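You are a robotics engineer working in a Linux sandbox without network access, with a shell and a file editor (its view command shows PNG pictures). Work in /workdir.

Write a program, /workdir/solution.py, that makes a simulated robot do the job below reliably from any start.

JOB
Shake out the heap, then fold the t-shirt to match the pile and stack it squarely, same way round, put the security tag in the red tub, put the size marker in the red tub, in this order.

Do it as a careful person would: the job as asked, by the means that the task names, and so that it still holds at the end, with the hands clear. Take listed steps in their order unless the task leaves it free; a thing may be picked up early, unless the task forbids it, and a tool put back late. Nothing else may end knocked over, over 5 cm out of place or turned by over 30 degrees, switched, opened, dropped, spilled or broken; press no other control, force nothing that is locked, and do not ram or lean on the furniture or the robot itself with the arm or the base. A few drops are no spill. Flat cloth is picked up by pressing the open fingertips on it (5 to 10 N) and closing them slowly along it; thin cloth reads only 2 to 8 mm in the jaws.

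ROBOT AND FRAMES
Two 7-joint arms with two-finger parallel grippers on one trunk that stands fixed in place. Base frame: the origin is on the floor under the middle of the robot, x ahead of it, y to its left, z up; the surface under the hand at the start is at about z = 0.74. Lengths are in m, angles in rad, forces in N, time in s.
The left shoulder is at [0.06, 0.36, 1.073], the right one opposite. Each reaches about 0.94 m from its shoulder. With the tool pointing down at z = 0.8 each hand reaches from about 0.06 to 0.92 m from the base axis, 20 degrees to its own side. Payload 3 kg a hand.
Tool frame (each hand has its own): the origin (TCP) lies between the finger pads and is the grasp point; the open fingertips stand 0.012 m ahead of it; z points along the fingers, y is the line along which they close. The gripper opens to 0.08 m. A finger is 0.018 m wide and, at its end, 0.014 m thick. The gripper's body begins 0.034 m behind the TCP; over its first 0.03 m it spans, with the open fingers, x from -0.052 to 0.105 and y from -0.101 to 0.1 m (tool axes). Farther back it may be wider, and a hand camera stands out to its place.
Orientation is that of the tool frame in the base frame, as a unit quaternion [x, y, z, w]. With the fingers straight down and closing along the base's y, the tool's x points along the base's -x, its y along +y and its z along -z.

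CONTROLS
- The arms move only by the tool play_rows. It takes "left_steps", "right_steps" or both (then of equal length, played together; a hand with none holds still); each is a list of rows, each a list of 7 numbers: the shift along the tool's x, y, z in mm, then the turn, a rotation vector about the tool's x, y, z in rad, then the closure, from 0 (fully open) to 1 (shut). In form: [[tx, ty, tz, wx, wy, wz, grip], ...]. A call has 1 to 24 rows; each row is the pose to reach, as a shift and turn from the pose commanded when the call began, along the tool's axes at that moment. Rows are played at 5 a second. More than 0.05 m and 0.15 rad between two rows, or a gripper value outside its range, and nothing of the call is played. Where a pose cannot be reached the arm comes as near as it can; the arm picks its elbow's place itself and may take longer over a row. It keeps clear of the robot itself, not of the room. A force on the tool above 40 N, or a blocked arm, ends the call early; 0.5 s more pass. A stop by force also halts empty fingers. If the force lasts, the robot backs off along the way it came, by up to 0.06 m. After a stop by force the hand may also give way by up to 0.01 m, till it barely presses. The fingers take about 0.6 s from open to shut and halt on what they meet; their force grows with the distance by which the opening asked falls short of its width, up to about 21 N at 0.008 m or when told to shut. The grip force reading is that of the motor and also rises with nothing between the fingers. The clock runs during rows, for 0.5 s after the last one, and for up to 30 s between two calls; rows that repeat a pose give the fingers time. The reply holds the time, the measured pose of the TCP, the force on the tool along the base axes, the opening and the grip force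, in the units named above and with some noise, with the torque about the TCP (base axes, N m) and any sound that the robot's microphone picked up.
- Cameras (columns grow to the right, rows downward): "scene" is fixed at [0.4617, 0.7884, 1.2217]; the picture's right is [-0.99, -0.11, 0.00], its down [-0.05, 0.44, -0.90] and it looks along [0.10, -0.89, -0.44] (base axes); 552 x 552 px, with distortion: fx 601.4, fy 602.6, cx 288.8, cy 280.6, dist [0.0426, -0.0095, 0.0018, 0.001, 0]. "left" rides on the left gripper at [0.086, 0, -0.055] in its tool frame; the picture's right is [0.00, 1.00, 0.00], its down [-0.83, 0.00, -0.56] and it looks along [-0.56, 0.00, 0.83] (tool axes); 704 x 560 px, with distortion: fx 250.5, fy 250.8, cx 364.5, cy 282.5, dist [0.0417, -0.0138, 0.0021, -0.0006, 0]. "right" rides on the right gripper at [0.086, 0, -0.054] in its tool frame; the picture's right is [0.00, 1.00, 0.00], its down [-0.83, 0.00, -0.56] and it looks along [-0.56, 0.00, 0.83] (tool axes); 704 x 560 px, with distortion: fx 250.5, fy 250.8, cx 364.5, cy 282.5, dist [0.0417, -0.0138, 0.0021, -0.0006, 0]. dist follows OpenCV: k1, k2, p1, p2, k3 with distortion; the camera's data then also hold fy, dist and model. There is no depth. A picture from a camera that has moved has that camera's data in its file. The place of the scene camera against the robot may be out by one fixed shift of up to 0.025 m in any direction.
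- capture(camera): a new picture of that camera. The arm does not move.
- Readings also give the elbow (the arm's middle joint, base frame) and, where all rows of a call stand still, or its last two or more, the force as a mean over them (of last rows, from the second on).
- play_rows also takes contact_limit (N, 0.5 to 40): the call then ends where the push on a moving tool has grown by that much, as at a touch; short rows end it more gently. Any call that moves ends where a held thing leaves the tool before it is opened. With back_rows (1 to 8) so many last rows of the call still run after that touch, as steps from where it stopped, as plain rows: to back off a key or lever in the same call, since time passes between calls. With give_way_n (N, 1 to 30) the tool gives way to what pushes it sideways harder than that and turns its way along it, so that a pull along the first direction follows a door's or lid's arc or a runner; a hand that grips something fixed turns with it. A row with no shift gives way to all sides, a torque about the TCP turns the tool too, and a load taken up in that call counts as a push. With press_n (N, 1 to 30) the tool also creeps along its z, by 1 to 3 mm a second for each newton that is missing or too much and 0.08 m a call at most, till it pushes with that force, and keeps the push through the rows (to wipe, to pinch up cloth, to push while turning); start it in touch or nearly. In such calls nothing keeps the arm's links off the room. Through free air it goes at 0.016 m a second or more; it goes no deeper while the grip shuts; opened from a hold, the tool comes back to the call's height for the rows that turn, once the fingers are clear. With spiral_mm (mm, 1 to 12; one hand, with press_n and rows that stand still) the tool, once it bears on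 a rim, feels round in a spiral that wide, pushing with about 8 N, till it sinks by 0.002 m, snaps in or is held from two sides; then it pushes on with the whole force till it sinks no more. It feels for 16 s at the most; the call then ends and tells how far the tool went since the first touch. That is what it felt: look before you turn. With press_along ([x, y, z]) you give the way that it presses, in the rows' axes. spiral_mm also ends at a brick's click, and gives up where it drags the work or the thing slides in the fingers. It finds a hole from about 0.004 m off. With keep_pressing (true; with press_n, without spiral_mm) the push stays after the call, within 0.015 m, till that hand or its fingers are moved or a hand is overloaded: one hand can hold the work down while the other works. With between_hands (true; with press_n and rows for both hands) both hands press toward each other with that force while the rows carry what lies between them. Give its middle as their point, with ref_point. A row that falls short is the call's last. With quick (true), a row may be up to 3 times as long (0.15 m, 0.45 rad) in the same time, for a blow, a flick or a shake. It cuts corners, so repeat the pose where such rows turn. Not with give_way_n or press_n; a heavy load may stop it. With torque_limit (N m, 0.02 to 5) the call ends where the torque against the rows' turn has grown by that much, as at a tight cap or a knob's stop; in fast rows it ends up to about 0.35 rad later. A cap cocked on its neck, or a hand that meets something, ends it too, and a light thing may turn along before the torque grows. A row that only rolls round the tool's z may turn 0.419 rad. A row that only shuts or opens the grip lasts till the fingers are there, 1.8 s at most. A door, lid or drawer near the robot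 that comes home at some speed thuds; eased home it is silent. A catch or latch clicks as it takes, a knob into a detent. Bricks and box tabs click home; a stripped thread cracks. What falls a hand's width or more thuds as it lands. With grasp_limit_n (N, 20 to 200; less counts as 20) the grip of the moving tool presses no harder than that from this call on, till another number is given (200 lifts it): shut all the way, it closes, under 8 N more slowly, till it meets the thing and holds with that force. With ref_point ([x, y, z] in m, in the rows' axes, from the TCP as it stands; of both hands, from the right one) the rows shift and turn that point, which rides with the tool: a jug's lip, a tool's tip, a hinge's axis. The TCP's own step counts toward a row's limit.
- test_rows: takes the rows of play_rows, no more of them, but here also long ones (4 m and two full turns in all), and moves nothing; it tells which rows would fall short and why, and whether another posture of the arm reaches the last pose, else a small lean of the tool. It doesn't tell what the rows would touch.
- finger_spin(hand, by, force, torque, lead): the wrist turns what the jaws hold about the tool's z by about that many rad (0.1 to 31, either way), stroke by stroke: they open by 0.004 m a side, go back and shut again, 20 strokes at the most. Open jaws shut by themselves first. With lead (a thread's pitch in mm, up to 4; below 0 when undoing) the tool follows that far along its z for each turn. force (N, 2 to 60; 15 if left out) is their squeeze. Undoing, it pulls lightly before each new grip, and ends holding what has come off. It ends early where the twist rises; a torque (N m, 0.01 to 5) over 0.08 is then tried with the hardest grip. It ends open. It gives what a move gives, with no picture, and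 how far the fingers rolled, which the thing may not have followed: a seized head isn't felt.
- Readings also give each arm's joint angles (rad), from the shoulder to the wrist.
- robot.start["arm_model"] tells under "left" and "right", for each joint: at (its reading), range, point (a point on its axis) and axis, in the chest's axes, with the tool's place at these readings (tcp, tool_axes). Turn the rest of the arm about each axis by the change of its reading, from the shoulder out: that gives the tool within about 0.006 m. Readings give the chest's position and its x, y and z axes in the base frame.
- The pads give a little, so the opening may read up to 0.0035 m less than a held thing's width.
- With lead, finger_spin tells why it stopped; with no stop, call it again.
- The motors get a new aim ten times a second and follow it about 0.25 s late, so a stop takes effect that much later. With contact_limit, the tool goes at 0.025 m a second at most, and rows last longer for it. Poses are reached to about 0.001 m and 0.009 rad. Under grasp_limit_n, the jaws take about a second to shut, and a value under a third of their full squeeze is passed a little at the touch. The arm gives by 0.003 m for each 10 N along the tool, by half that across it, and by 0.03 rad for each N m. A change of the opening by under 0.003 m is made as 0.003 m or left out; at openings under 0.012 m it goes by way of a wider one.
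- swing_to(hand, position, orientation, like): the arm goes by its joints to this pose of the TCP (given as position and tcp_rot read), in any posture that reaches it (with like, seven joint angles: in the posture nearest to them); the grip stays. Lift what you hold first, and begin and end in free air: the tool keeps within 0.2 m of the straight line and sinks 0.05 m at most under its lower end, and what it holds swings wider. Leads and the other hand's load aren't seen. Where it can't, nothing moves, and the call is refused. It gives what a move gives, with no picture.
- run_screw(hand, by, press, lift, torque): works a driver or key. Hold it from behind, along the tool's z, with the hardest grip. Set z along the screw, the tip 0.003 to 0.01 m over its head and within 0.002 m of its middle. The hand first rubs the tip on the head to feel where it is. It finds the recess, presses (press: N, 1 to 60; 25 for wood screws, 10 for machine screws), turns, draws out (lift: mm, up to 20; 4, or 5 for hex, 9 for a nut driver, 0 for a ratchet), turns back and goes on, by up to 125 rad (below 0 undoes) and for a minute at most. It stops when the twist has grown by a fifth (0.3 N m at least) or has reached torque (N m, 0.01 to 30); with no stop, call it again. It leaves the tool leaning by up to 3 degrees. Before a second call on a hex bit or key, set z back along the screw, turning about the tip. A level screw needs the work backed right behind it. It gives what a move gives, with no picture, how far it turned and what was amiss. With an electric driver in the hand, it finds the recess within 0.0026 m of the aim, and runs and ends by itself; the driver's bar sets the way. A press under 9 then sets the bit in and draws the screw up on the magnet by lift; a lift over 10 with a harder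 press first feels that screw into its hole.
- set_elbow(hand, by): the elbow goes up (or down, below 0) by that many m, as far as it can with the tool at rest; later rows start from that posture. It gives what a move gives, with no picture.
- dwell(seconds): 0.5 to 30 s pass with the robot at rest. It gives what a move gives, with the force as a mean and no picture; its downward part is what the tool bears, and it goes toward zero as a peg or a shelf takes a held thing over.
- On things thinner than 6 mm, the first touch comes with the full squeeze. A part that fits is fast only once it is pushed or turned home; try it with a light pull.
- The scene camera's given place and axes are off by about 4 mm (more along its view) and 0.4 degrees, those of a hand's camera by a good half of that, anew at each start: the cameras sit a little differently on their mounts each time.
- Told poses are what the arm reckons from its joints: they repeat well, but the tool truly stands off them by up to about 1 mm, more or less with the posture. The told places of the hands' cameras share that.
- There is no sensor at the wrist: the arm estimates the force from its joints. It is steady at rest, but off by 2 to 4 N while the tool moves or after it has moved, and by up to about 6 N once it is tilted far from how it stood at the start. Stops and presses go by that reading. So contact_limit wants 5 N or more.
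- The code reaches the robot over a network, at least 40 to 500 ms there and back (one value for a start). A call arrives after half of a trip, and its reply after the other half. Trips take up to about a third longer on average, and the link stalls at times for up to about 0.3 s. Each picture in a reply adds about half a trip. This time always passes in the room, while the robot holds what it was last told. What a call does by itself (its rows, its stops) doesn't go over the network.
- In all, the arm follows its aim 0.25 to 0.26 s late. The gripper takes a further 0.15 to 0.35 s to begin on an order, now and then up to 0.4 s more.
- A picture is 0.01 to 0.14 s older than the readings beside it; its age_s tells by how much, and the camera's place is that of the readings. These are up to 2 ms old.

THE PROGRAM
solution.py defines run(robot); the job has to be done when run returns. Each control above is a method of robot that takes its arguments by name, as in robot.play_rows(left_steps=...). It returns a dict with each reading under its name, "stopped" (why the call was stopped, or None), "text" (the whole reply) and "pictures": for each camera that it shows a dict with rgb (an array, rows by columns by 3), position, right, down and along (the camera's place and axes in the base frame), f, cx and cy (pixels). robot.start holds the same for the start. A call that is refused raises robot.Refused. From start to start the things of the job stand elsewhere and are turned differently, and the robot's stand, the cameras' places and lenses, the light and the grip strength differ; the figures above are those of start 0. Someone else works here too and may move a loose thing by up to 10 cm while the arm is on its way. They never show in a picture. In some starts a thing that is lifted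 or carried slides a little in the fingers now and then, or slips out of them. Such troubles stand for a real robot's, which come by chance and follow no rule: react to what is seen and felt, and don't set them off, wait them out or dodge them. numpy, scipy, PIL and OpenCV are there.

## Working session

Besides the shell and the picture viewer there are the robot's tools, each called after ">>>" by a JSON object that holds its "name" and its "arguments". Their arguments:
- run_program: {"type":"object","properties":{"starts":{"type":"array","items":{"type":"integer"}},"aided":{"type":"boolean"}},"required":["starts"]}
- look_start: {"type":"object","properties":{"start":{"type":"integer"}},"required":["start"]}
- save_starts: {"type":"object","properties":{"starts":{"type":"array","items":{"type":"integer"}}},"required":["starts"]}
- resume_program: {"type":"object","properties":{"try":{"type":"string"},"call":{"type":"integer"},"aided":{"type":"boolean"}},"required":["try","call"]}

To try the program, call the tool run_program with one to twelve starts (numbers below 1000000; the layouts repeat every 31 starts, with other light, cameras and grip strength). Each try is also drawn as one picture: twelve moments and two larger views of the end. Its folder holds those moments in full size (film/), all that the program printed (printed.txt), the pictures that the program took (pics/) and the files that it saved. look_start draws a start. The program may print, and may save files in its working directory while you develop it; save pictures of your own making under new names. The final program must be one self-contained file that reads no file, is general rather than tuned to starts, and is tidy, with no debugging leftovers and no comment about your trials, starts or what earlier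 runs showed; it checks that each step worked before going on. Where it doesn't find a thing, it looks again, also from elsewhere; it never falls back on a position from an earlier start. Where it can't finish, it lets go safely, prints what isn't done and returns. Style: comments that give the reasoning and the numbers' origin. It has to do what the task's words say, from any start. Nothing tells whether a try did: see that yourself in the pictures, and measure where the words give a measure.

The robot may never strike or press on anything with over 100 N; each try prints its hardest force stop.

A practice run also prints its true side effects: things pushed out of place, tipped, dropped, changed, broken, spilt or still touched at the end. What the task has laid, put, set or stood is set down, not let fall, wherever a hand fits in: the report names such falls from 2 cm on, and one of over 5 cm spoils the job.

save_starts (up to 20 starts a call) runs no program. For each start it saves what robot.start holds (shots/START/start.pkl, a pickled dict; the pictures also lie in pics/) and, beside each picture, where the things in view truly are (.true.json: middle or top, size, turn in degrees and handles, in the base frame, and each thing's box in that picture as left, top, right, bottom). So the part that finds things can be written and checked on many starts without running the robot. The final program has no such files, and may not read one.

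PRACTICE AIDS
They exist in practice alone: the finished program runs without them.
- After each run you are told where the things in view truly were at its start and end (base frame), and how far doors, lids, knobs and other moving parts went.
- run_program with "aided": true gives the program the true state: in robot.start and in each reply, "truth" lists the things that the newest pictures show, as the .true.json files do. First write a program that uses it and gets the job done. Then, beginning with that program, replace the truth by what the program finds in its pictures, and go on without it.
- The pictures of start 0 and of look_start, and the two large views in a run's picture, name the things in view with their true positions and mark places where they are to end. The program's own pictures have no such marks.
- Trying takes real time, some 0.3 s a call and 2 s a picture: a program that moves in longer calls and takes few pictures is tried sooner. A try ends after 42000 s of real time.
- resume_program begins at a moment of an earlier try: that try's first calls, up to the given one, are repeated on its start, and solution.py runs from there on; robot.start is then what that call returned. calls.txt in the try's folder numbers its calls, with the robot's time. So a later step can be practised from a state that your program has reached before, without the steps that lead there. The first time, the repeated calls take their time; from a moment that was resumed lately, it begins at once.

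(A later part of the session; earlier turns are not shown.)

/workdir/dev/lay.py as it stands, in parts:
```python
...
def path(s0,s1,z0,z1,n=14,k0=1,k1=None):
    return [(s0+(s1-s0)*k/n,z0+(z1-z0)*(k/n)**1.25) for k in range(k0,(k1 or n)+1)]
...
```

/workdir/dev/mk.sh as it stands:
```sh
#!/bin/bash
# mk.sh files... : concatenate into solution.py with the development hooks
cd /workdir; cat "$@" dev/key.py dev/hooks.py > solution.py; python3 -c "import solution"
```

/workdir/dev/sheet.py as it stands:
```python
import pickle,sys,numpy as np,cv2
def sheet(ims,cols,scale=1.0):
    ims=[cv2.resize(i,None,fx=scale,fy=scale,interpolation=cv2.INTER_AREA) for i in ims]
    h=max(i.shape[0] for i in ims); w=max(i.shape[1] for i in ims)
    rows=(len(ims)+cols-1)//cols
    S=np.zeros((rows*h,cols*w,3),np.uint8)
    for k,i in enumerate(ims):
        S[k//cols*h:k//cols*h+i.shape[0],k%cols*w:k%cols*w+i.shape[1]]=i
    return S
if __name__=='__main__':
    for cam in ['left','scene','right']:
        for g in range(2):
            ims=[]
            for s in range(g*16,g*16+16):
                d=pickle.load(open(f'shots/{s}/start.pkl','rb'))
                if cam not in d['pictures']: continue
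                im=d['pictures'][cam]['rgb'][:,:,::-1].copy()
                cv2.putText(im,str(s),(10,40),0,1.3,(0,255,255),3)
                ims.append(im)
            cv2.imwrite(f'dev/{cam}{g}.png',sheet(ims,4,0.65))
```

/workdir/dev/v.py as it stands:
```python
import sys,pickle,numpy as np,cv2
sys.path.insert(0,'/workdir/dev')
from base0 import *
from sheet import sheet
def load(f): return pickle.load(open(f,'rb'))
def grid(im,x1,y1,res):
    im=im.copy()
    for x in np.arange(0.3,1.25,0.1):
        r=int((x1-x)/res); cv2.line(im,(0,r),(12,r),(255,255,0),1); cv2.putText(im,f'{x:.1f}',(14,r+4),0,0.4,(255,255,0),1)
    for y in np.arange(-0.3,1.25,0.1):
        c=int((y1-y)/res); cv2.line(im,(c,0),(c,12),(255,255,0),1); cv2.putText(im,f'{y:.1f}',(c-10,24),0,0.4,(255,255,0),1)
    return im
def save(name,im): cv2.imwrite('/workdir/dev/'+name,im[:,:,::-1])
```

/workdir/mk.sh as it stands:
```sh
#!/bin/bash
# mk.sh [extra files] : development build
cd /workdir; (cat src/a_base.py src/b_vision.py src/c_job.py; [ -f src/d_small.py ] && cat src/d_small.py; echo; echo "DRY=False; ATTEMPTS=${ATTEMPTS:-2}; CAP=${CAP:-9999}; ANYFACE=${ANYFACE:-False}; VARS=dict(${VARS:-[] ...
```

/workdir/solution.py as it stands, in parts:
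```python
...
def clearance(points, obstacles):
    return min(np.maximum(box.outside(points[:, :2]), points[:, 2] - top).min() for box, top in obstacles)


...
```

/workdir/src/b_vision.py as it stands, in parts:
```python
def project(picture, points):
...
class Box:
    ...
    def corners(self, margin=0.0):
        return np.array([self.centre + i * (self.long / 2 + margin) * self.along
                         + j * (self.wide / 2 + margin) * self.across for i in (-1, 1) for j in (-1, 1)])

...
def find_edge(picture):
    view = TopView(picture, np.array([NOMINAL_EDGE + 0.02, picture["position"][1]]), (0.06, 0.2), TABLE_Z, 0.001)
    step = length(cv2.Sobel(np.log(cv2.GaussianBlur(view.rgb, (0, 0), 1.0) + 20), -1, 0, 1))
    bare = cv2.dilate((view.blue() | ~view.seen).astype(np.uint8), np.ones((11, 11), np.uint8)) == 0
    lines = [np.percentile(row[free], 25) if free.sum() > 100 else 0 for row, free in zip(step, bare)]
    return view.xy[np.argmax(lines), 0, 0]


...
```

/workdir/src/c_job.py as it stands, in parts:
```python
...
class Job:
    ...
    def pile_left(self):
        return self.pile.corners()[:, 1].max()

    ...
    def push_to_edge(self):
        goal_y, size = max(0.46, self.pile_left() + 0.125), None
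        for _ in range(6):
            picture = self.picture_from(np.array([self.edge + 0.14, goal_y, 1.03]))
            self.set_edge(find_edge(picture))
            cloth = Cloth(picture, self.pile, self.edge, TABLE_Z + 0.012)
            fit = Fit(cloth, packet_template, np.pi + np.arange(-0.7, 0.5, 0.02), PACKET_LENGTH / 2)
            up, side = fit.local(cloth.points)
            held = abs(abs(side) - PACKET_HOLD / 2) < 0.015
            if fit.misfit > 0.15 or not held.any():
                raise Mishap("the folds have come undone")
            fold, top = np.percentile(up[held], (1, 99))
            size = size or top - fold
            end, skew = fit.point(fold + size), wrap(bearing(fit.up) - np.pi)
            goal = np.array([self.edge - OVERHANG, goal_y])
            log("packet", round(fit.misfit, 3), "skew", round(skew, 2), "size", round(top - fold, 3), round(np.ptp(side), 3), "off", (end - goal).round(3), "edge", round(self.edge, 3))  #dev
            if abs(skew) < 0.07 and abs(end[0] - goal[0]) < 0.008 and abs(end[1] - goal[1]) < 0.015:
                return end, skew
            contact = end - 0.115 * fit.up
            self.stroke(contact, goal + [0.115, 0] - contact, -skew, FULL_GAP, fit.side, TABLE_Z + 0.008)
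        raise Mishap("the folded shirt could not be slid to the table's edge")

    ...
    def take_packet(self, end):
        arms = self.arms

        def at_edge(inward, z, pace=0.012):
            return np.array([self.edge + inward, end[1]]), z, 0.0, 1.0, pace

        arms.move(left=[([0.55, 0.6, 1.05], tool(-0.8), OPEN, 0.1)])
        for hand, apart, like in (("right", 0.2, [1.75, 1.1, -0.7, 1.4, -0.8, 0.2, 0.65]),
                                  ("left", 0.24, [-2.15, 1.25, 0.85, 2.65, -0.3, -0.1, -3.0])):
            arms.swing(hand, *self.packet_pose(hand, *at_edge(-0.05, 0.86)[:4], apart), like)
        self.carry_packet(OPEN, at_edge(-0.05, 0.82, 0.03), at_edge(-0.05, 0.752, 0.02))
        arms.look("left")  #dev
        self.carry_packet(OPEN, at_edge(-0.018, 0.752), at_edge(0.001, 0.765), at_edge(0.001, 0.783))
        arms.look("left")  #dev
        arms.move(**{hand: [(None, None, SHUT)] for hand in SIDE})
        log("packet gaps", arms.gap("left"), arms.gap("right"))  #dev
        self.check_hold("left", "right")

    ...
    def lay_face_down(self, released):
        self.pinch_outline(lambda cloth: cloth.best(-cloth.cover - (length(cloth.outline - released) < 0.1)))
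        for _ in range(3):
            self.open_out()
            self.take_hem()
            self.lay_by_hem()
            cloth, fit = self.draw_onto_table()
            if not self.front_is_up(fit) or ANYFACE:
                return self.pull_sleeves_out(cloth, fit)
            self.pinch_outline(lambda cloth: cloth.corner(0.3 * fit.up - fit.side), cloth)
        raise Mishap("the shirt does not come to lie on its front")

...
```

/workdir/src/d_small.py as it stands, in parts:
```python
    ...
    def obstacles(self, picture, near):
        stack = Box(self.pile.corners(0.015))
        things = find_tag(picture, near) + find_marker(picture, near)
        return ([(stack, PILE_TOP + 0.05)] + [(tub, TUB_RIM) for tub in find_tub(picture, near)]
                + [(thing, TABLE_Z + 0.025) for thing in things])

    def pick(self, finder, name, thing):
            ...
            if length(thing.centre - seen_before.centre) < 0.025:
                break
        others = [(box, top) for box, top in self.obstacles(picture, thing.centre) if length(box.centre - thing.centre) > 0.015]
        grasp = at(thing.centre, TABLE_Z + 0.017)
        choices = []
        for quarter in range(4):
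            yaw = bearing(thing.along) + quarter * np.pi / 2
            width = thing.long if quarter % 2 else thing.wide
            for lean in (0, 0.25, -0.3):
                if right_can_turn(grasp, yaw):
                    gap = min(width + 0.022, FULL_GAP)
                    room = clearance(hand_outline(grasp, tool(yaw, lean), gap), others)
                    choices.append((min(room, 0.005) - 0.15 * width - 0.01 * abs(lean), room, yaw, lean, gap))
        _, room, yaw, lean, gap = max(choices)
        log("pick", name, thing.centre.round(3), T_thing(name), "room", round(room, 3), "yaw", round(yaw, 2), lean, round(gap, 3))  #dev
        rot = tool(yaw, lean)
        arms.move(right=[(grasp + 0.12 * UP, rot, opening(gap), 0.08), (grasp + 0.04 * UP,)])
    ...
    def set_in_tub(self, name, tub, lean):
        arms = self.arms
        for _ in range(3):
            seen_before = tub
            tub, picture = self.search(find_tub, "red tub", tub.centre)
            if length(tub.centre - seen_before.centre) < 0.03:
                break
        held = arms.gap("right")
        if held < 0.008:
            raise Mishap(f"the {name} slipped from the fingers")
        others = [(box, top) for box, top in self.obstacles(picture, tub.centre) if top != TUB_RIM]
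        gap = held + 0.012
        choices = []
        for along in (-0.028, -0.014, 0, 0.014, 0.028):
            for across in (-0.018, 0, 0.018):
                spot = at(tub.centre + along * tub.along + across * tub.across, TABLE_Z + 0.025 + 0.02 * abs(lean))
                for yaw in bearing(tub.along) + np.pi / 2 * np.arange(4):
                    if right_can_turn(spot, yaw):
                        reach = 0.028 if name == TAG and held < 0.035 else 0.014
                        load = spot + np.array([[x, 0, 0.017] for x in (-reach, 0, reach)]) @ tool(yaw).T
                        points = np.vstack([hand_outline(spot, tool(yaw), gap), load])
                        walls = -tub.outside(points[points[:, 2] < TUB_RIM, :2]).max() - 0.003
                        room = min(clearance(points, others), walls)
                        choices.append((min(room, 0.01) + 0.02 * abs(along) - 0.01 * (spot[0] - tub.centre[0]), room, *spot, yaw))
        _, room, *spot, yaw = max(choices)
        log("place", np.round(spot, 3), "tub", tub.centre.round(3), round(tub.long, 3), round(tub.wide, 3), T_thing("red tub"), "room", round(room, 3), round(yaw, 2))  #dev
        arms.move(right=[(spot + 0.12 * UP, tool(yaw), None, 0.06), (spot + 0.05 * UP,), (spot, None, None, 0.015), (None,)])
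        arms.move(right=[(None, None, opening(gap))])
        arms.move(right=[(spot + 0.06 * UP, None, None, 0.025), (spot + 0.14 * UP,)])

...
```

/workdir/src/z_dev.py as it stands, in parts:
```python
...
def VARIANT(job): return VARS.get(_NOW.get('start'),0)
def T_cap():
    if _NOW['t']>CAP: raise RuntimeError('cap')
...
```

```bash
cd /workdir; for s in 13 27 23 25 4 22; do echo "#$s"; grep -v "picture\|hang\|laid" runs/035_start$s/log.txt | cut -c1-170 | tail -n +2; grep -h "reach\|leant\|blocked" runs/035_start$s/moves.txt | cut -c1-300; done; sed -n 6,24p runs/035_start13/moves.txt | cut -c1-300
```

```text
#13
[   5.3s c7 r10] edge 0.41800000000000004
[   7.2s c9 r14] edge2 0.41700000000000004
[  24.2s c17 r39] packet gaps 0.0 0.0
[  24.2s c17 r39] ok take None
[  49.5s c27 r69] ok lay None
[  56.0s c35 r79] pick security tag [ 0.597 -0.21 ] ([0.596, -0.206, 0.749], -172.0) room -0.021 yaw 1.57 0 0.07
[  61.3s c37 r87] gap 0.0501
[  63.6s c39 r92] place [ 0.625 -0.304  0.765] tub [ 0.626 -0.322] 0.131 0.109 ([0.626, -0.321, 0.762], 93.0) room 0.011 4.77
[  75.3s c46 r111] ok tag True
[  78.8s c52 r118] pick size marker [ 0.482 -0.254] ([0.482, -0.253, 0.75], -22.0) room 0.006 yaw 1.19 0 0.042
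[  83.1s c54 r124] gap 0.0193
[  85.2s c56 r129] place [ 0.613 -0.341  0.765] tub [ 0.626 -0.322] 0.13 0.109 ([0.626, -0.321, 0.762], 93.0) room 0.013 4.77
[  96.9s c63 r148] ok marker True
#27
[   5.5s c7 r11] edge 0.41900000000000004
[   7.4s c9 r15] edge2 0.41900000000000004
[  23.5s c17 r39] packet gaps 0.0 0.0
[  23.5s c17 r39] ok take None
[  47.5s c26 r72] ok lay None
[  53.9s c34 r84] pick security tag [ 0.521 -0.096] ([0.518, -0.095, 0.749], -92.0) room 0.006 yaw 1.54 0 0.043
[  58.9s c36 r90] gap 0.0114
[  62.1s c38 r98] place [0.635 0.009 0.765] tub [0.649 0.009] 0.128 0.11 ([0.647, 0.01, 0.762], -88.0) room 0.015 1.57
[  71.6s c45 r116] ok tag True
[  75.3s c51 r123] pick size marker [ 0.55  -0.037] ([0.548, -0.036, 0.75], -142.0) room 0.006 yaw 0.67 0 0.042
[  79.6s c53 r128] gap 0.0195
[  82.0s c55 r134] place [0.677 0.008 0.765] tub [0.649 0.008] 0.128 0.11 ([0.647, 0.01, 0.762], -88.0) room 0.01 3.14
[  93.9s c62 r156] ok marker True
      ["right hand out of reach, approached as far as the arm can: row 7 (row 7: the arm would meet the robot's body; short by 0.013 m and 0.0 rad)"]
#23
[   5.9s c7 r12] edge 0.4740000000000001
[   8.0s c9 r16] edge2 0.394
[  25.3s c17 r41] packet gaps 0.0 0.0
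[  25.3s c17 r41] ok take None
[  50.7s c27 r71] ok lay None
[  61.0s c39 r90] pick security tag [ 0.534 -0.301] ([0.529, -0.294, 0.749], -143.0) room 0.006 yaw 0.33 0 0.045
[  65.7s c41 r97] gap 0.0113
[  68.2s c43 r103] place [ 0.629 -0.195  0.765] tub [ 0.643 -0.196] 0.129 0.109 ([0.641, -0.194, 0.762], -96.0) room 0.016 1.47
[  77.2s c50 r119] ok tag True
[  81.4s c56 r126] pick size marker [ 0.533 -0.236] ([0.531, -0.234, 0.75], 10.0) room 0.006 yaw 3.32 0 0.043
[  87.9s c58 r134] gap 0.0193
[  91.8s c60 r143] place [ 0.668 -0.217  0.765] tub [ 0.642 -0.196] 0.129 0.109 ([0.641, -0.194, 0.762], -96.0) room -0.002 3.04
[ 103.9s c67 r164] ok marker True
#25
[   5.8s c5 r10] edge 0.42000000000000004
[   8.4s c7 r15] edge2 0.42100000000000004
[  28.9s c15 r46] packet gaps 0.0 0.0
[  28.9s c15 r46] ok take None
[  55.5s c25 r77] ok lay None
[  63.8s c33 r90] pick security tag [ 0.478 -0.035] ([0.478, -0.032, 0.749], 176.0) room -0.005 yaw 1.5 0 0.07
[  69.3s c35 r97] gap 0.0494
[  71.9s c37 r104] place [ 0.63  -0.128  0.765] tub [ 0.638 -0.144] 0.129 0.11 ([0.639, -0.142, 0.762], -66.0) room 0.011 1.99
[  84.2s c44 r126] ok tag True
[  90.2s c50 r135] pick size marker [ 0.517 -0.127] ([0.518, -0.125, 0.75], 57.0) room 0.006 yaw 2.55 0 0.043
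[  97.1s c52 r145] gap 0.0195
[ 100.6s c54 r154] place [ 0.633 -0.167  0.765] tub [ 0.638 -0.145] 0.129 0.11 ([0.639, -0.142, 0.762], -66.0) room 0.007 1.99
[ 112.9s c61 r175] ok marker True
      ["right hand out of reach, approached as far as the arm can: row 7 (row 7: the arm would meet the robot's body; short by 0.004 m and 0.0 rad)"]
#4
[   8.1s c7 r14] edge 0.42200000000000004
[  10.2s c9 r18] edge2 0.42000000000000004
[  33.6s c17 r47] packet gaps 0.0 0.0
[  33.6s c17 r47] ok take None
[  62.2s c27 r85] ok lay None
[  71.3s c35 r101] pick security tag [ 0.519 -0.006] ([0.517, -0.007, 0.751], -64.0) room -0.029 yaw 2.05 0.25 0.039
[  77.7s c37 r109] gap 0.0173
[  80.9s c39 r117] place [ 0.574 -0.122  0.77 ] tub [ 0.579 -0.135] 0.125 0.107 ([0.577, -0.137, 0.762], -158.0) room 0.018 1.97
[  94.2s c46 r138] ok tag True
[ 102.3s c52 r150] pick size marker [0.47  0.005] ([0.467, 0.004, 0.75], -133.0) room -0.023 yaw 3.93 -0.3 0.042
[ 110.6s c54 r160] gap 0.0201
[ 115.5s c56 r172] place [ 0.568 -0.155  0.771] tub [ 0.579 -0.135] 0.125 0.107 ([0.577, -0.137, 0.762], -158.0) room 0.006 0.39
[ 126.8s c63 r191] ok marker True
#22
[   5.6s c7 r12] edge 0.41600000000000004
[   7.1s c9 r15] edge2 0.41600000000000004
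[  23.4s c17 r39] packet gaps 0.0 0.0
[  23.4s c17 r39] ok take None
[  47.3s c27 r68] ok lay None
[  54.3s c35 r82] pick security tag [ 0.486 -0.075] ([0.481, -0.073, 0.749], -60.0) room 0.006 yaw 1.78 0 0.044
[  59.6s c37 r89] gap 0.0172
[  62.3s c39 r98] place [ 0.615 -0.151  0.765] tub [ 0.623 -0.14 ] 0.129 0.111 ([0.623, -0.135, 0.762], 142.0) room 0.018 0.91
[  70.9s c46 r113] ok tag True
[  75.5s c52 r122] pick size marker [ 0.589 -0.002] ([0.589, 0.002, 0.75], -143.0) room -0.025 yaw 5.36 -0.3 0.043
[  81.5s c54 r130] gap 0.0191
[  84.8s c56 r139] place [ 0.641 -0.118  0.771] tub [ 0.623 -0.14 ] 0.129 0.111 ([0.624, -0.135, 0.762], 142.0) room 0.006 0.91
[  93.4s c63 r155] ok marker True
      ["right hand out of reach, approached as far as the arm can: row 7 (row 7: the arm would meet the robot's body; short by 0.008 m and 0.0 rad)"]
10 8.6 {'quick': True} | l n3 [0.5493, 0.601, 1.0502] gap 0.0799 F [1.3, 2.1, -0.5] q [-0.117, 0.016, -0.342, 2.107, 0.007, 1.021, -1.262]
11 12.0 {'hand': 'right'} | r n0 [0.3677, 0.3455, 0.8598] gap 0.0799 F [-2.6, 0.4, 1.6] q [1.869, 1.045, -0.852, 1.604, -0.953, 0.244, 0.681]
12 17.2 {'hand': 'left'} | l n0 [0.3689, 0.5639, 0.8603] gap 0.0799 F [-2.2, -0.3, -1.7] q [-2.62, 1.178, 1.075, 2.897, -0.7, 0.122, -2.679]
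13 20.5 {} | l n7 [0.3679, 0.5068, 0.7519] gap 0.0799 F [-2.5, 1.8, -3.3] q [-2.197, 1.272, 0.583, 2.761, -1.1, -0.248, -2.548] | r n7 [0.3681, 0.3849, 0.7519] gap 0.0799 F [-2.1, 0.9, 1.2] q [1.721, 1.335, -0.74, 1.25, -0.857, 0.333, 0.684]
15 22.5 {} | l n7 [0.4186, 0.5043, 0.7833] gap 0.0799 F [-1.9, 1.9, -3.3] q [-1.977, 1.178, 0.689, 2.756, -0.948, -0.391, -2.442] | r n7 [0.419, 0.3844, 0.7828] gap 0.0799 F [-1.4, 0.5, 0.3] q [1.623, 1.302, -0.726, 1.21, -0.855, 0.302, 0.595]
17 24.2 {} | l n1 [0.4185, 0.5043, 0.7832] gap 0.0 F [-2.0, 1.8, -3.3] q [-1.979, 1.18, 0.689, 2.754, -0.949, -0.391, -2.442] | r n1 [0.4189, 0.3847, 0.7836] gap 0.0 F [-1.4, 0.4, 0.5] q [1.623, 1.302, -0.726, 1.21, -0.855, 0.302, 0.595]
18 30.3 {} | l n24 [0.4699, 0.0723, 1.0276] gap 0.0 F [-0.4, 0.8, 0.2] q [-1.761, 0.258, 2.327, 2.473, 0.127, 0.616, -1.014] | r n24 [0.4809, -0.0473, 1.0273] gap 0.0 F [-0.6, 0.7, -0.4] q [0.229, -0.091, 0.342, 2.342, 0.492, 0.763, -1.431]
19 33.0 {} | l n7 [0.4708, -0.0186, 1.026] gap 0.0 F [-1.1, 1.8, -1.3] q [-1.557, 0.024, 2.264, 2.288, 0.375, 0.644, -1.033] | r n7 [0.4847, -0.1375, 1.0267] gap 0.0 F [0.1, 1.1, 0.6] q [0.161, -0.187, 0.229, 2.428, 0.503, 0.866, -1.625]
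21 38.0 {} | l n17 [0.6362, 0.0022, 0.8223] gap 0.0 F [-1.2, 1.3, 0.8] q [-0.093, 0.815, 0.642, 1.845, -0.328, 0.445, -0.827] | r n17 [0.6499, -0.1184, 0.8221] gap 0.0 F [1.4, 1.9, -0.7] q [0.185, 0.614, 0.166, 1.911, 0.443, 0.595, -1.728]
23 39.4 {} | l n1 [0.6363, 0.0012, 0.8223] gap 0.036 F [-0.9, 2.8, 1.1] q [-0.091, 0.817, 0.642, 1.843, -0.328, 0.445, -0.826] | r n1 [0.6489, -0.118, 0.8224] gap 0.036 F [1.4, 2.2, -0.9] q [0.176, 0.614, 0.175, 1.913, 0.45, 0.597, -1.744]
24 41.9 {} | l n9 [0.6942, 0.0081, 0.9123] gap 0.036 F [0.6, 0.6, 0.9] q [-0.12, 0.778, 0.7, 1.627, -0.258, 0.714, -0.892] | r n9 [0.7083, -0.1111, 0.9123] gap 0.036 F [1.3, 0.6, 1.2] q [0.185, 0.597, 0.14, 1.67, 0.353, 0.84, -1.614]
25 43.3 {} | r n4 [0.6292, -0.2318, 0.9724] gap 0.036 F [0.8, 2.1, -0.1] q [0.023, 0.22, 0.124, 2.068, 0.419, 0.88, -1.81]
26 46.8 {'hand': 'right'} | r n0 [0.4501, -0.2797, 1.0506] gap 0.036 F [0.2, 0.5, -0.5] q [0.232, -0.433, -0.028, 2.573, -0.014, 1.004, 0.211]
27 49.5 {'hand': 'left'} | l n0 [0.6604, 0.3992, 1.1206] gap 0.036 F [-1.7, 2.1, -1.2] q [-0.012, 0.311, -0.058, 1.489, 0.0, 1.593, -0.068]
28 51.8 {'quick': True} | l n2 [0.5994, 0.5006, 1.1491] gap 0.0799 F [-1.0, 0.1, 0.5] q [-0.113, 0.15, -0.131, 1.639, -0.044, 1.595, -0.241]
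30 53.6 {'quick': True} | r n5 [0.5998, -0.2424, 0.9998] gap 0.036 F [0.3, -0.4, 1.2] q [0.298, 0.094, -0.087, 2.145, 0.014, 0.904, -0.593]
32 54.7 {'quick': True} | r n2 [0.5997, -0.2425, 0.9999] gap 0.036 F [0.3, -0.4, 1.1] q [0.298, 0.094, -0.087, 2.145, 0.014, 0.902, -0.593]
34 56.0 {'quick': True} | r n3 [0.638, -0.1681, 0.9302] gap 0.036 F [0.1, 1.3, 1.5] q [0.356, 0.351, -0.037, 1.979, 0.009, 0.817, -0.483]
36 58.1 {'quick': True} | r n6 [0.5976, -0.211, 0.7968] gap 0.07 F [0.4, 0.0, 2.7] q [0.23, 0.503, 0.038, 2.175, -0.04, 0.464, -1.278]
```

View /workdir/runs/035_start27/film.png

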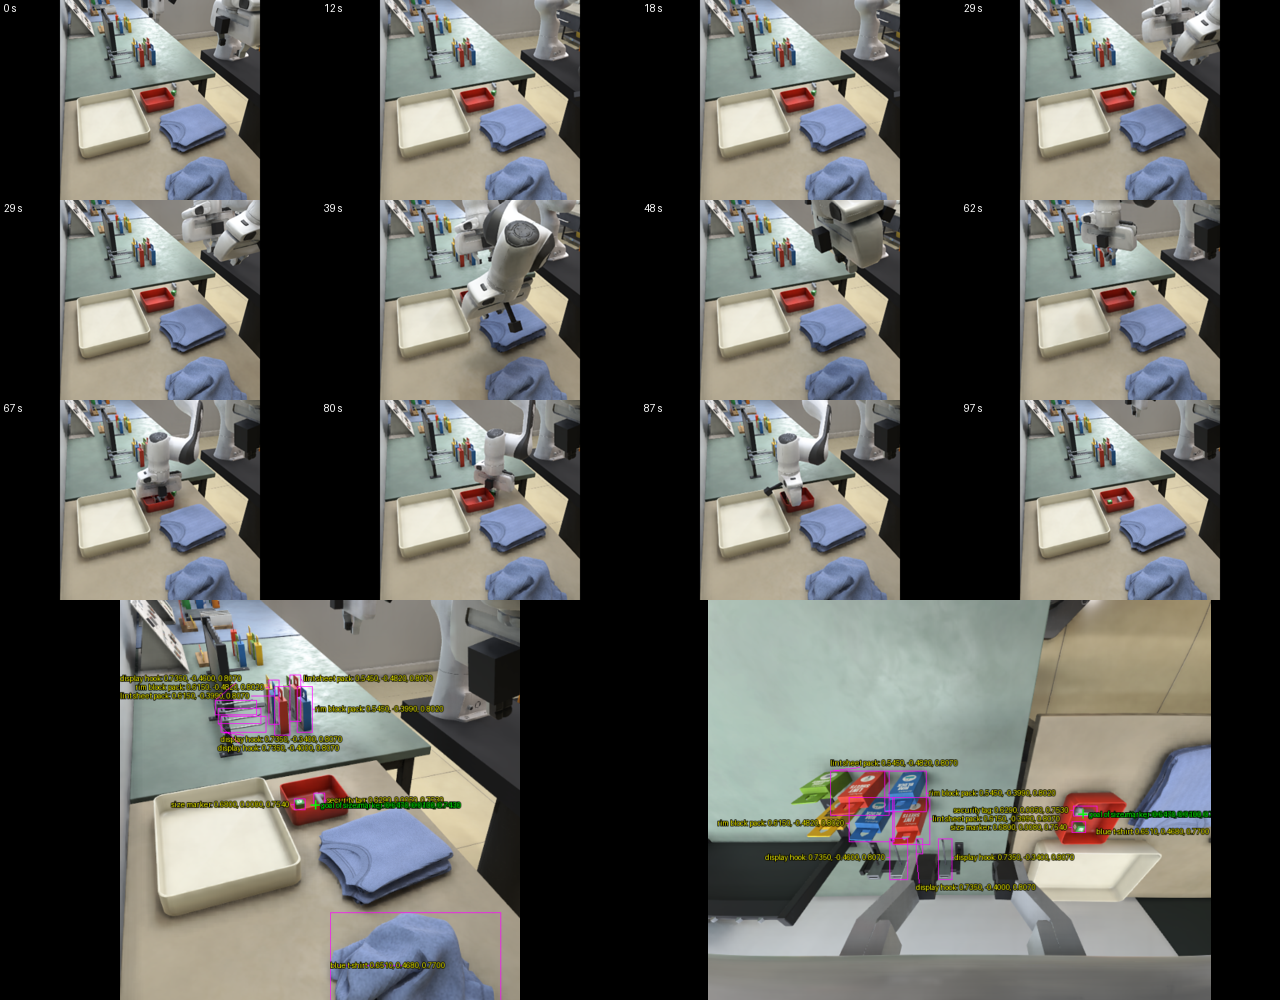

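```bash
cd /workdir && for s in 27 22 23; do grep -A1 "^1[1-5] " runs/035_start$s/moves.txt | cut -c1-290; echo; done; python3 - <<'E'
import sys,glob; sys.path.insert(0,'/workdir/dev'); sys.path.insert(0,'/workdir')
from v import load,save
import numpy as np,cv2,solution as S
fs=sorted(glob.glob('runs/035_start23/p*_right.pkl')); ims=[]
for f in fs[-8:]:
    p=load(f); near=np.array([0.6,-0.2]); im=p['rgb'].copy()
    for fn,c,z in ((S.find_tag,(0,0,255),0.75),(S.find_marker,(0,255,0),0.752),(S.find_tub,(255,255,0),0.785)):
        for b in fn(p,near): cv2.polylines(im,[S.project(p,np.c_[b.corners()[[0,1,3,2]],np.full(4,z)]).astype(np.int32)],True,c,1)
    ims.append(cv2.resize(im,None,fx=0.6,fy=0.6,interpolation=cv2.INTER_AREA))
save('o.png',np.vstack([np.hstack(ims[k:k+4]) for k in (0,4)]))
E
```

```text
11 12.0 {'hand': 'right'} | r n0 [0.369, 0.375, 0.8596] gap 0.08 F [1.0, 2.9, 0.6] q [1.789, 1.073, -0.768, 1.471, -0.899, 0.321, 0.597]
12 17.9 {'hand': 'left'} | l n0 [0.3689, 0.5954, 0.8596] gap 0.08 F [3.2, 0.1, 2.1] q [-2.616, 1.155, 1.154, 2.847, -0.433, 0.166, -2.866]
13 19.9 {} | l n7 [0.369, 0.5348, 0.7521] gap 0.08 F [2.2, 0.4, 1.3] q [-2.33, 1.293, 0.749, 2.801, -0.553, -0.117, -3.025] | r n7 [0.3688, 0.4148, 0.7648] gap 0.08 F [-0.2, 1.6, -0.2] q [1.641, 1.361, -0.665, 1.084, -0.806, 0.421, 0.562]
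      ["right hand out of reach, approached as far as the arm can: row 7 (row 7: the arm would meet the robot's body; short by 0.013 m and 0.0 rad)"]
15 22.0 {} | l n7 [0.42, 0.5346, 0.7832] gap 0.08 F [2.6, 0.3, 1.2] q [-2.171, 1.26, 0.864, 2.775, -0.496, -0.202, -2.882] | r n7 [0.4196, 0.4155, 0.783] gap 0.08 F [-0.1, 3.3, -1.1] q [1.529, 1.374, -0.639, 0.993, -0.789, 0.403, 0.468]
17 23.5 {} | l n1 [0.4199, 0.5346, 0.7831] gap 0.0 F [2.3, 0.1, 1.2] q [-2.173, 1.262, 0.864, 2.775, -0.497, -0.202, -2.883] | r n1 [0.4197, 0.4155, 0.7835] gap 0.0 F [-0.3, 2.7, -1.4] q [1.529, 1.372, -0.639, 0.995, -0.789, 0.403, 0.468]

11 12.2 {'hand': 'right'} | r n0 [0.3656, 0.3607, 0.8599] gap 0.08 F [-2.4, 0.5, 1.7] q [1.84, 1.059, -0.815, 1.543, -0.92, 0.29, 0.639]
12 17.2 {'hand': 'left'} | l n0 [0.3657, 0.5799, 0.8595] gap 0.08 F [2.7, 2.9, -0.5] q [-2.641, 1.182, 1.108, 2.871, -0.604, 0.168, -2.752]
13 19.3 {} | l n7 [0.3662, 0.5204, 0.7519] gap 0.08 F [3.3, 2.9, -1.5] q [-2.299, 1.288, 0.682, 2.81, -0.724, -0.168, -2.897] | r n7 [0.3651, 0.4001, 0.761] gap 0.08 F [-2.0, 1.8, 0.9] q [1.689, 1.335, -0.703, 1.185, -0.827, 0.374, 0.618]
      ["right hand out of reach, approached as far as the arm can: row 7 (row 7: the arm would meet the robot's body; short by 0.008 m and 0.0 rad)"]
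15 21.6 {} | l n7 [0.4166, 0.5198, 0.7838] gap 0.08 F [2.4, 3.8, -0.3] q [-2.133, 1.244, 0.805, 2.791, -0.648, -0.262, -2.754] | r n7 [0.4167, 0.3999, 0.7825] gap 0.08 F [-2.4, 1.2, 0.5] q [1.588, 1.333, -0.695, 1.119, -0.822, 0.342, 0.55]
17 23.4 {} | l n1 [0.4168, 0.5199, 0.7836] gap 0.0 F [3.1, 1.0, 0.0] q [-2.133, 1.246, 0.803, 2.789, -0.649, -0.26, -2.754] | r n1 [0.4168, 0.3998, 0.7823] gap 0.0 F [-2.2, 1.1, 0.4] q [1.59, 1.335, -0.696, 1.119, -0.822, 0.344, 0.55]

11 13.8 {'hand': 'right'} | r n0 [0.4243, 0.3604, 0.8595] gap 0.08 F [0.6, 2.8, 1.4] q [1.707, 1.105, -0.798, 1.445, -0.892, 0.232, 0.56]
12 18.9 {'hand': 'left'} | l n0 [0.4239, 0.5798, 0.86] gap 0.08 F [3.3, 0.0, -1.4] q [-2.372, 1.157, 1.14, 2.793, -0.405, 0.009, -2.786]
13 21.1 {} | l n7 [0.4245, 0.5201, 0.7517] gap 0.08 F [3.7, 1.4, -1.0] q [-2.091, 1.337, 0.778, 2.731, -0.518, -0.274, -2.923] | r n7 [0.4236, 0.4003, 0.7521] gap 0.08 F [0.4, 0.8, 0.4] q [1.546, 1.421, -0.686, 1.014, -0.789, 0.363, 0.532]
15 23.4 {} | l n7 [0.4752, 0.5199, 0.7831] gap 0.08 F [3.3, 0.8, -1.6] q [-1.965, 1.304, 0.923, 2.697, -0.33, -0.316, -2.906] | r n7 [0.4755, 0.3996, 0.7823] gap 0.08 F [0.7, 3.6, 0.6] q [1.429, 1.414, -0.651, 0.927, -0.766, 0.347, 0.419]
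17 25.3 {} | l n1 [0.4752, 0.52, 0.7829] gap 0.0 F [3.2, 0.7, -1.4] q [-1.965, 1.306, 0.922, 2.697, -0.33, -0.316, -2.906] | r n1 [0.4747, 0.3992, 0.7828] gap 0.0 F [0.3, 1.6, 0.0] q [1.435, 1.41, -0.653, 0.934, -0.768, 0.347, 0.422]
```

View /workdir/dev/o.png

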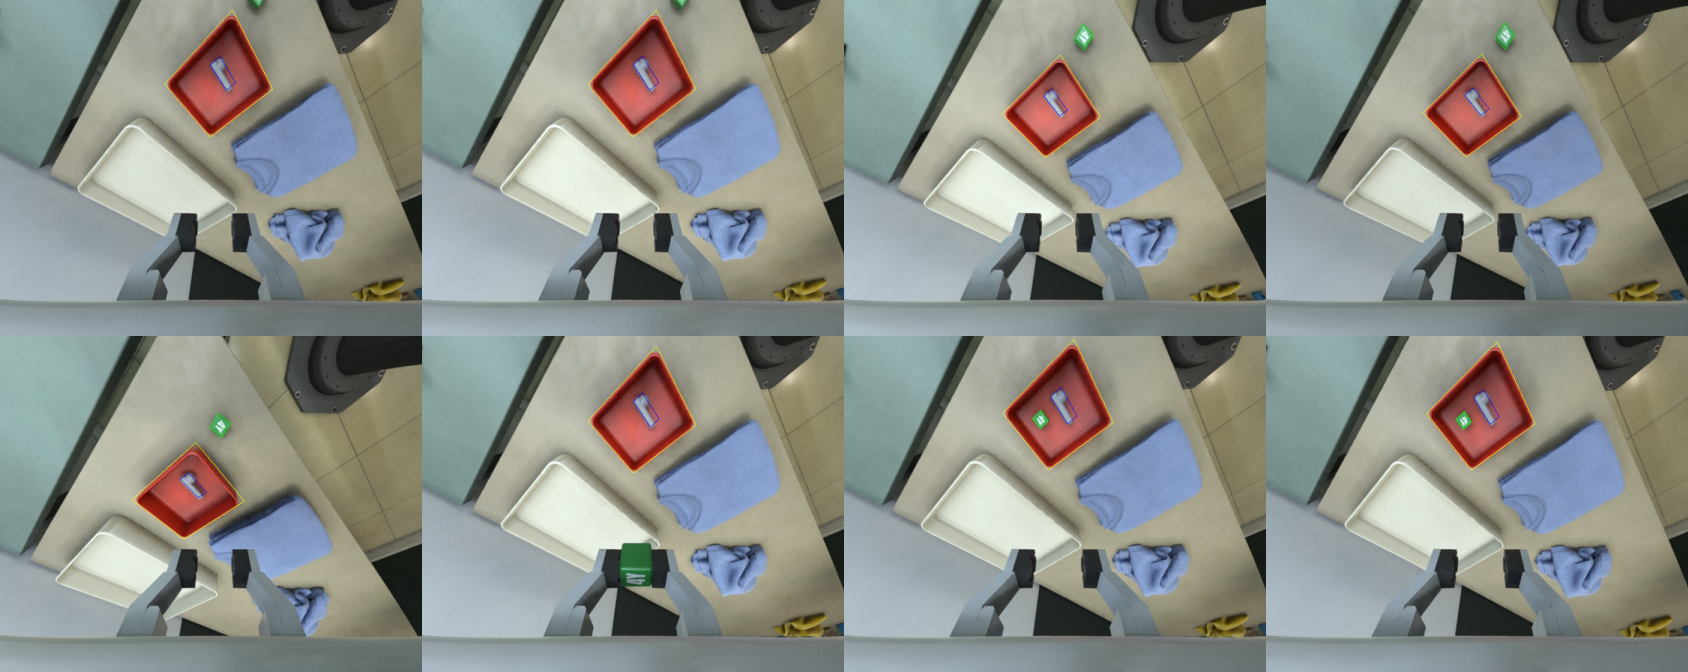

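```bash
cd /workdir && python3 - <<'E'
def edit(f,*pairs):
    s=open(f).read()
    for o,n in pairs:
        assert o in s,o
        s=s.replace(o,n)
    open(f,'w').write(s)
edit('src/b_vision.py',('''    return view.xy[np.argmax(lines), 0, 0]''','''    lines = np.array(lines)
    first = np.flatnonzero(lines > 0.4 * lines.max(initial=0)).max(initial=0)
    return view.xy[np.argmax(np.where(abs(np.arange(len(lines)) - first) < 6, lines, 0)), 0, 0]'''))
edit('src/d_small.py',('self.pile.corners(0.015)','self.pile.corners(0.005)'),('PILE_TOP + 0.05','PILE_TOP + 0.04'),
 ('(0, 0.25, -0.3)','(0, 0.2, 0.35, -0.3)'),('< 0.008','< 0.006'),
 ('''                        room = min(clearance(points, others), walls)
                        choices.append((min(room, 0.01) + 0.02 * abs(along) - 0.01 * (spot[0] - tub.centre[0]), room, *spot, yaw))''',
  '''                        room = min(clearance(points, others), 0.01) + 2 * min(walls, 0.01)
                        choices.append((room + 0.02 * abs(along) - 0.01 * (spot[0] - tub.centre[0]), room, *spot, yaw))'''))
edit('src/c_job.py',('''at_edge(-0.05, 0.82, 0.03), at_edge(-0.05, 0.752, 0.02))''','''at_edge(-0.052, 0.8, 0.03), at_edge(-0.046, 0.764, 0.02))'''),
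 ('''at_edge(-0.018, 0.752), at_edge(0.001, 0.765)''','''at_edge(-0.028, 0.752), at_edge(-0.015, 0.753), at_edge(0.001, 0.765)'''),
 ('max(0.46, self.pile_left() + 0.125)','max(0.455, self.pile_left() + 0.125)'),
 ('or ANYFACE:','or ANYFACE and not (VARIANT(self) and T_now() < 140):'))
edit('src/z_dev.py',('def T_cap','def T_now(): return _NOW["t"]\ndef T_cap'))
E
ATTEMPTS=1 ANYFACE=True CAP=140 VARS='[(3,1),(1,1),(5,1),(20,1),(9,1),(16,1)]' ./mk.sh && python3 - <<'E'
import sys,glob; sys.path.insert(0,'/workdir/dev'); sys.path.insert(0,'/workdir')
from v import load
import solution as S
for d in sorted(glob.glob('runs/035_start*'))+sorted(glob.glob('runs/034_start*')):
    print(d[-8:],*[int(round(1000*S.find_edge(load(f)))) for f in sorted(glob.glob(d+'/p*_left.pkl'))[:9] if load(f)['position'][2]>1.05])
E
```

```text
_start13 419 493 418 417 418
_start22 417 417 416 416 417
_start23 473 475 474 473 471
_start25 420 420 421 422
_start27 424 419 419 419 418
5_start4 420 420 422 420 420
4_start0 417 497 417 416 416 417 416 416
4_start1 428 427 426 427 427 427 427 426
_start11 420 496 421 421 421 421 382 403 382
_start14 418 421 494 418 418 418 418 418 418
_start23 474 472 475 473 398 473 400 473 472
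_start24 427 426 430 425 426 426 425 426
_start26 421 421 497 421 421 421 421 402 420
4_start3 421 421 493 421 421 421 421 419 421
4_start4 420 420 496 421 421 421 421
4_start5 423 496 422 422 420 422 422 421 420
4_start7 421 421 497 421 421 421 421 421 421
4_start9 421 421 497 421 422 422 421 421
```

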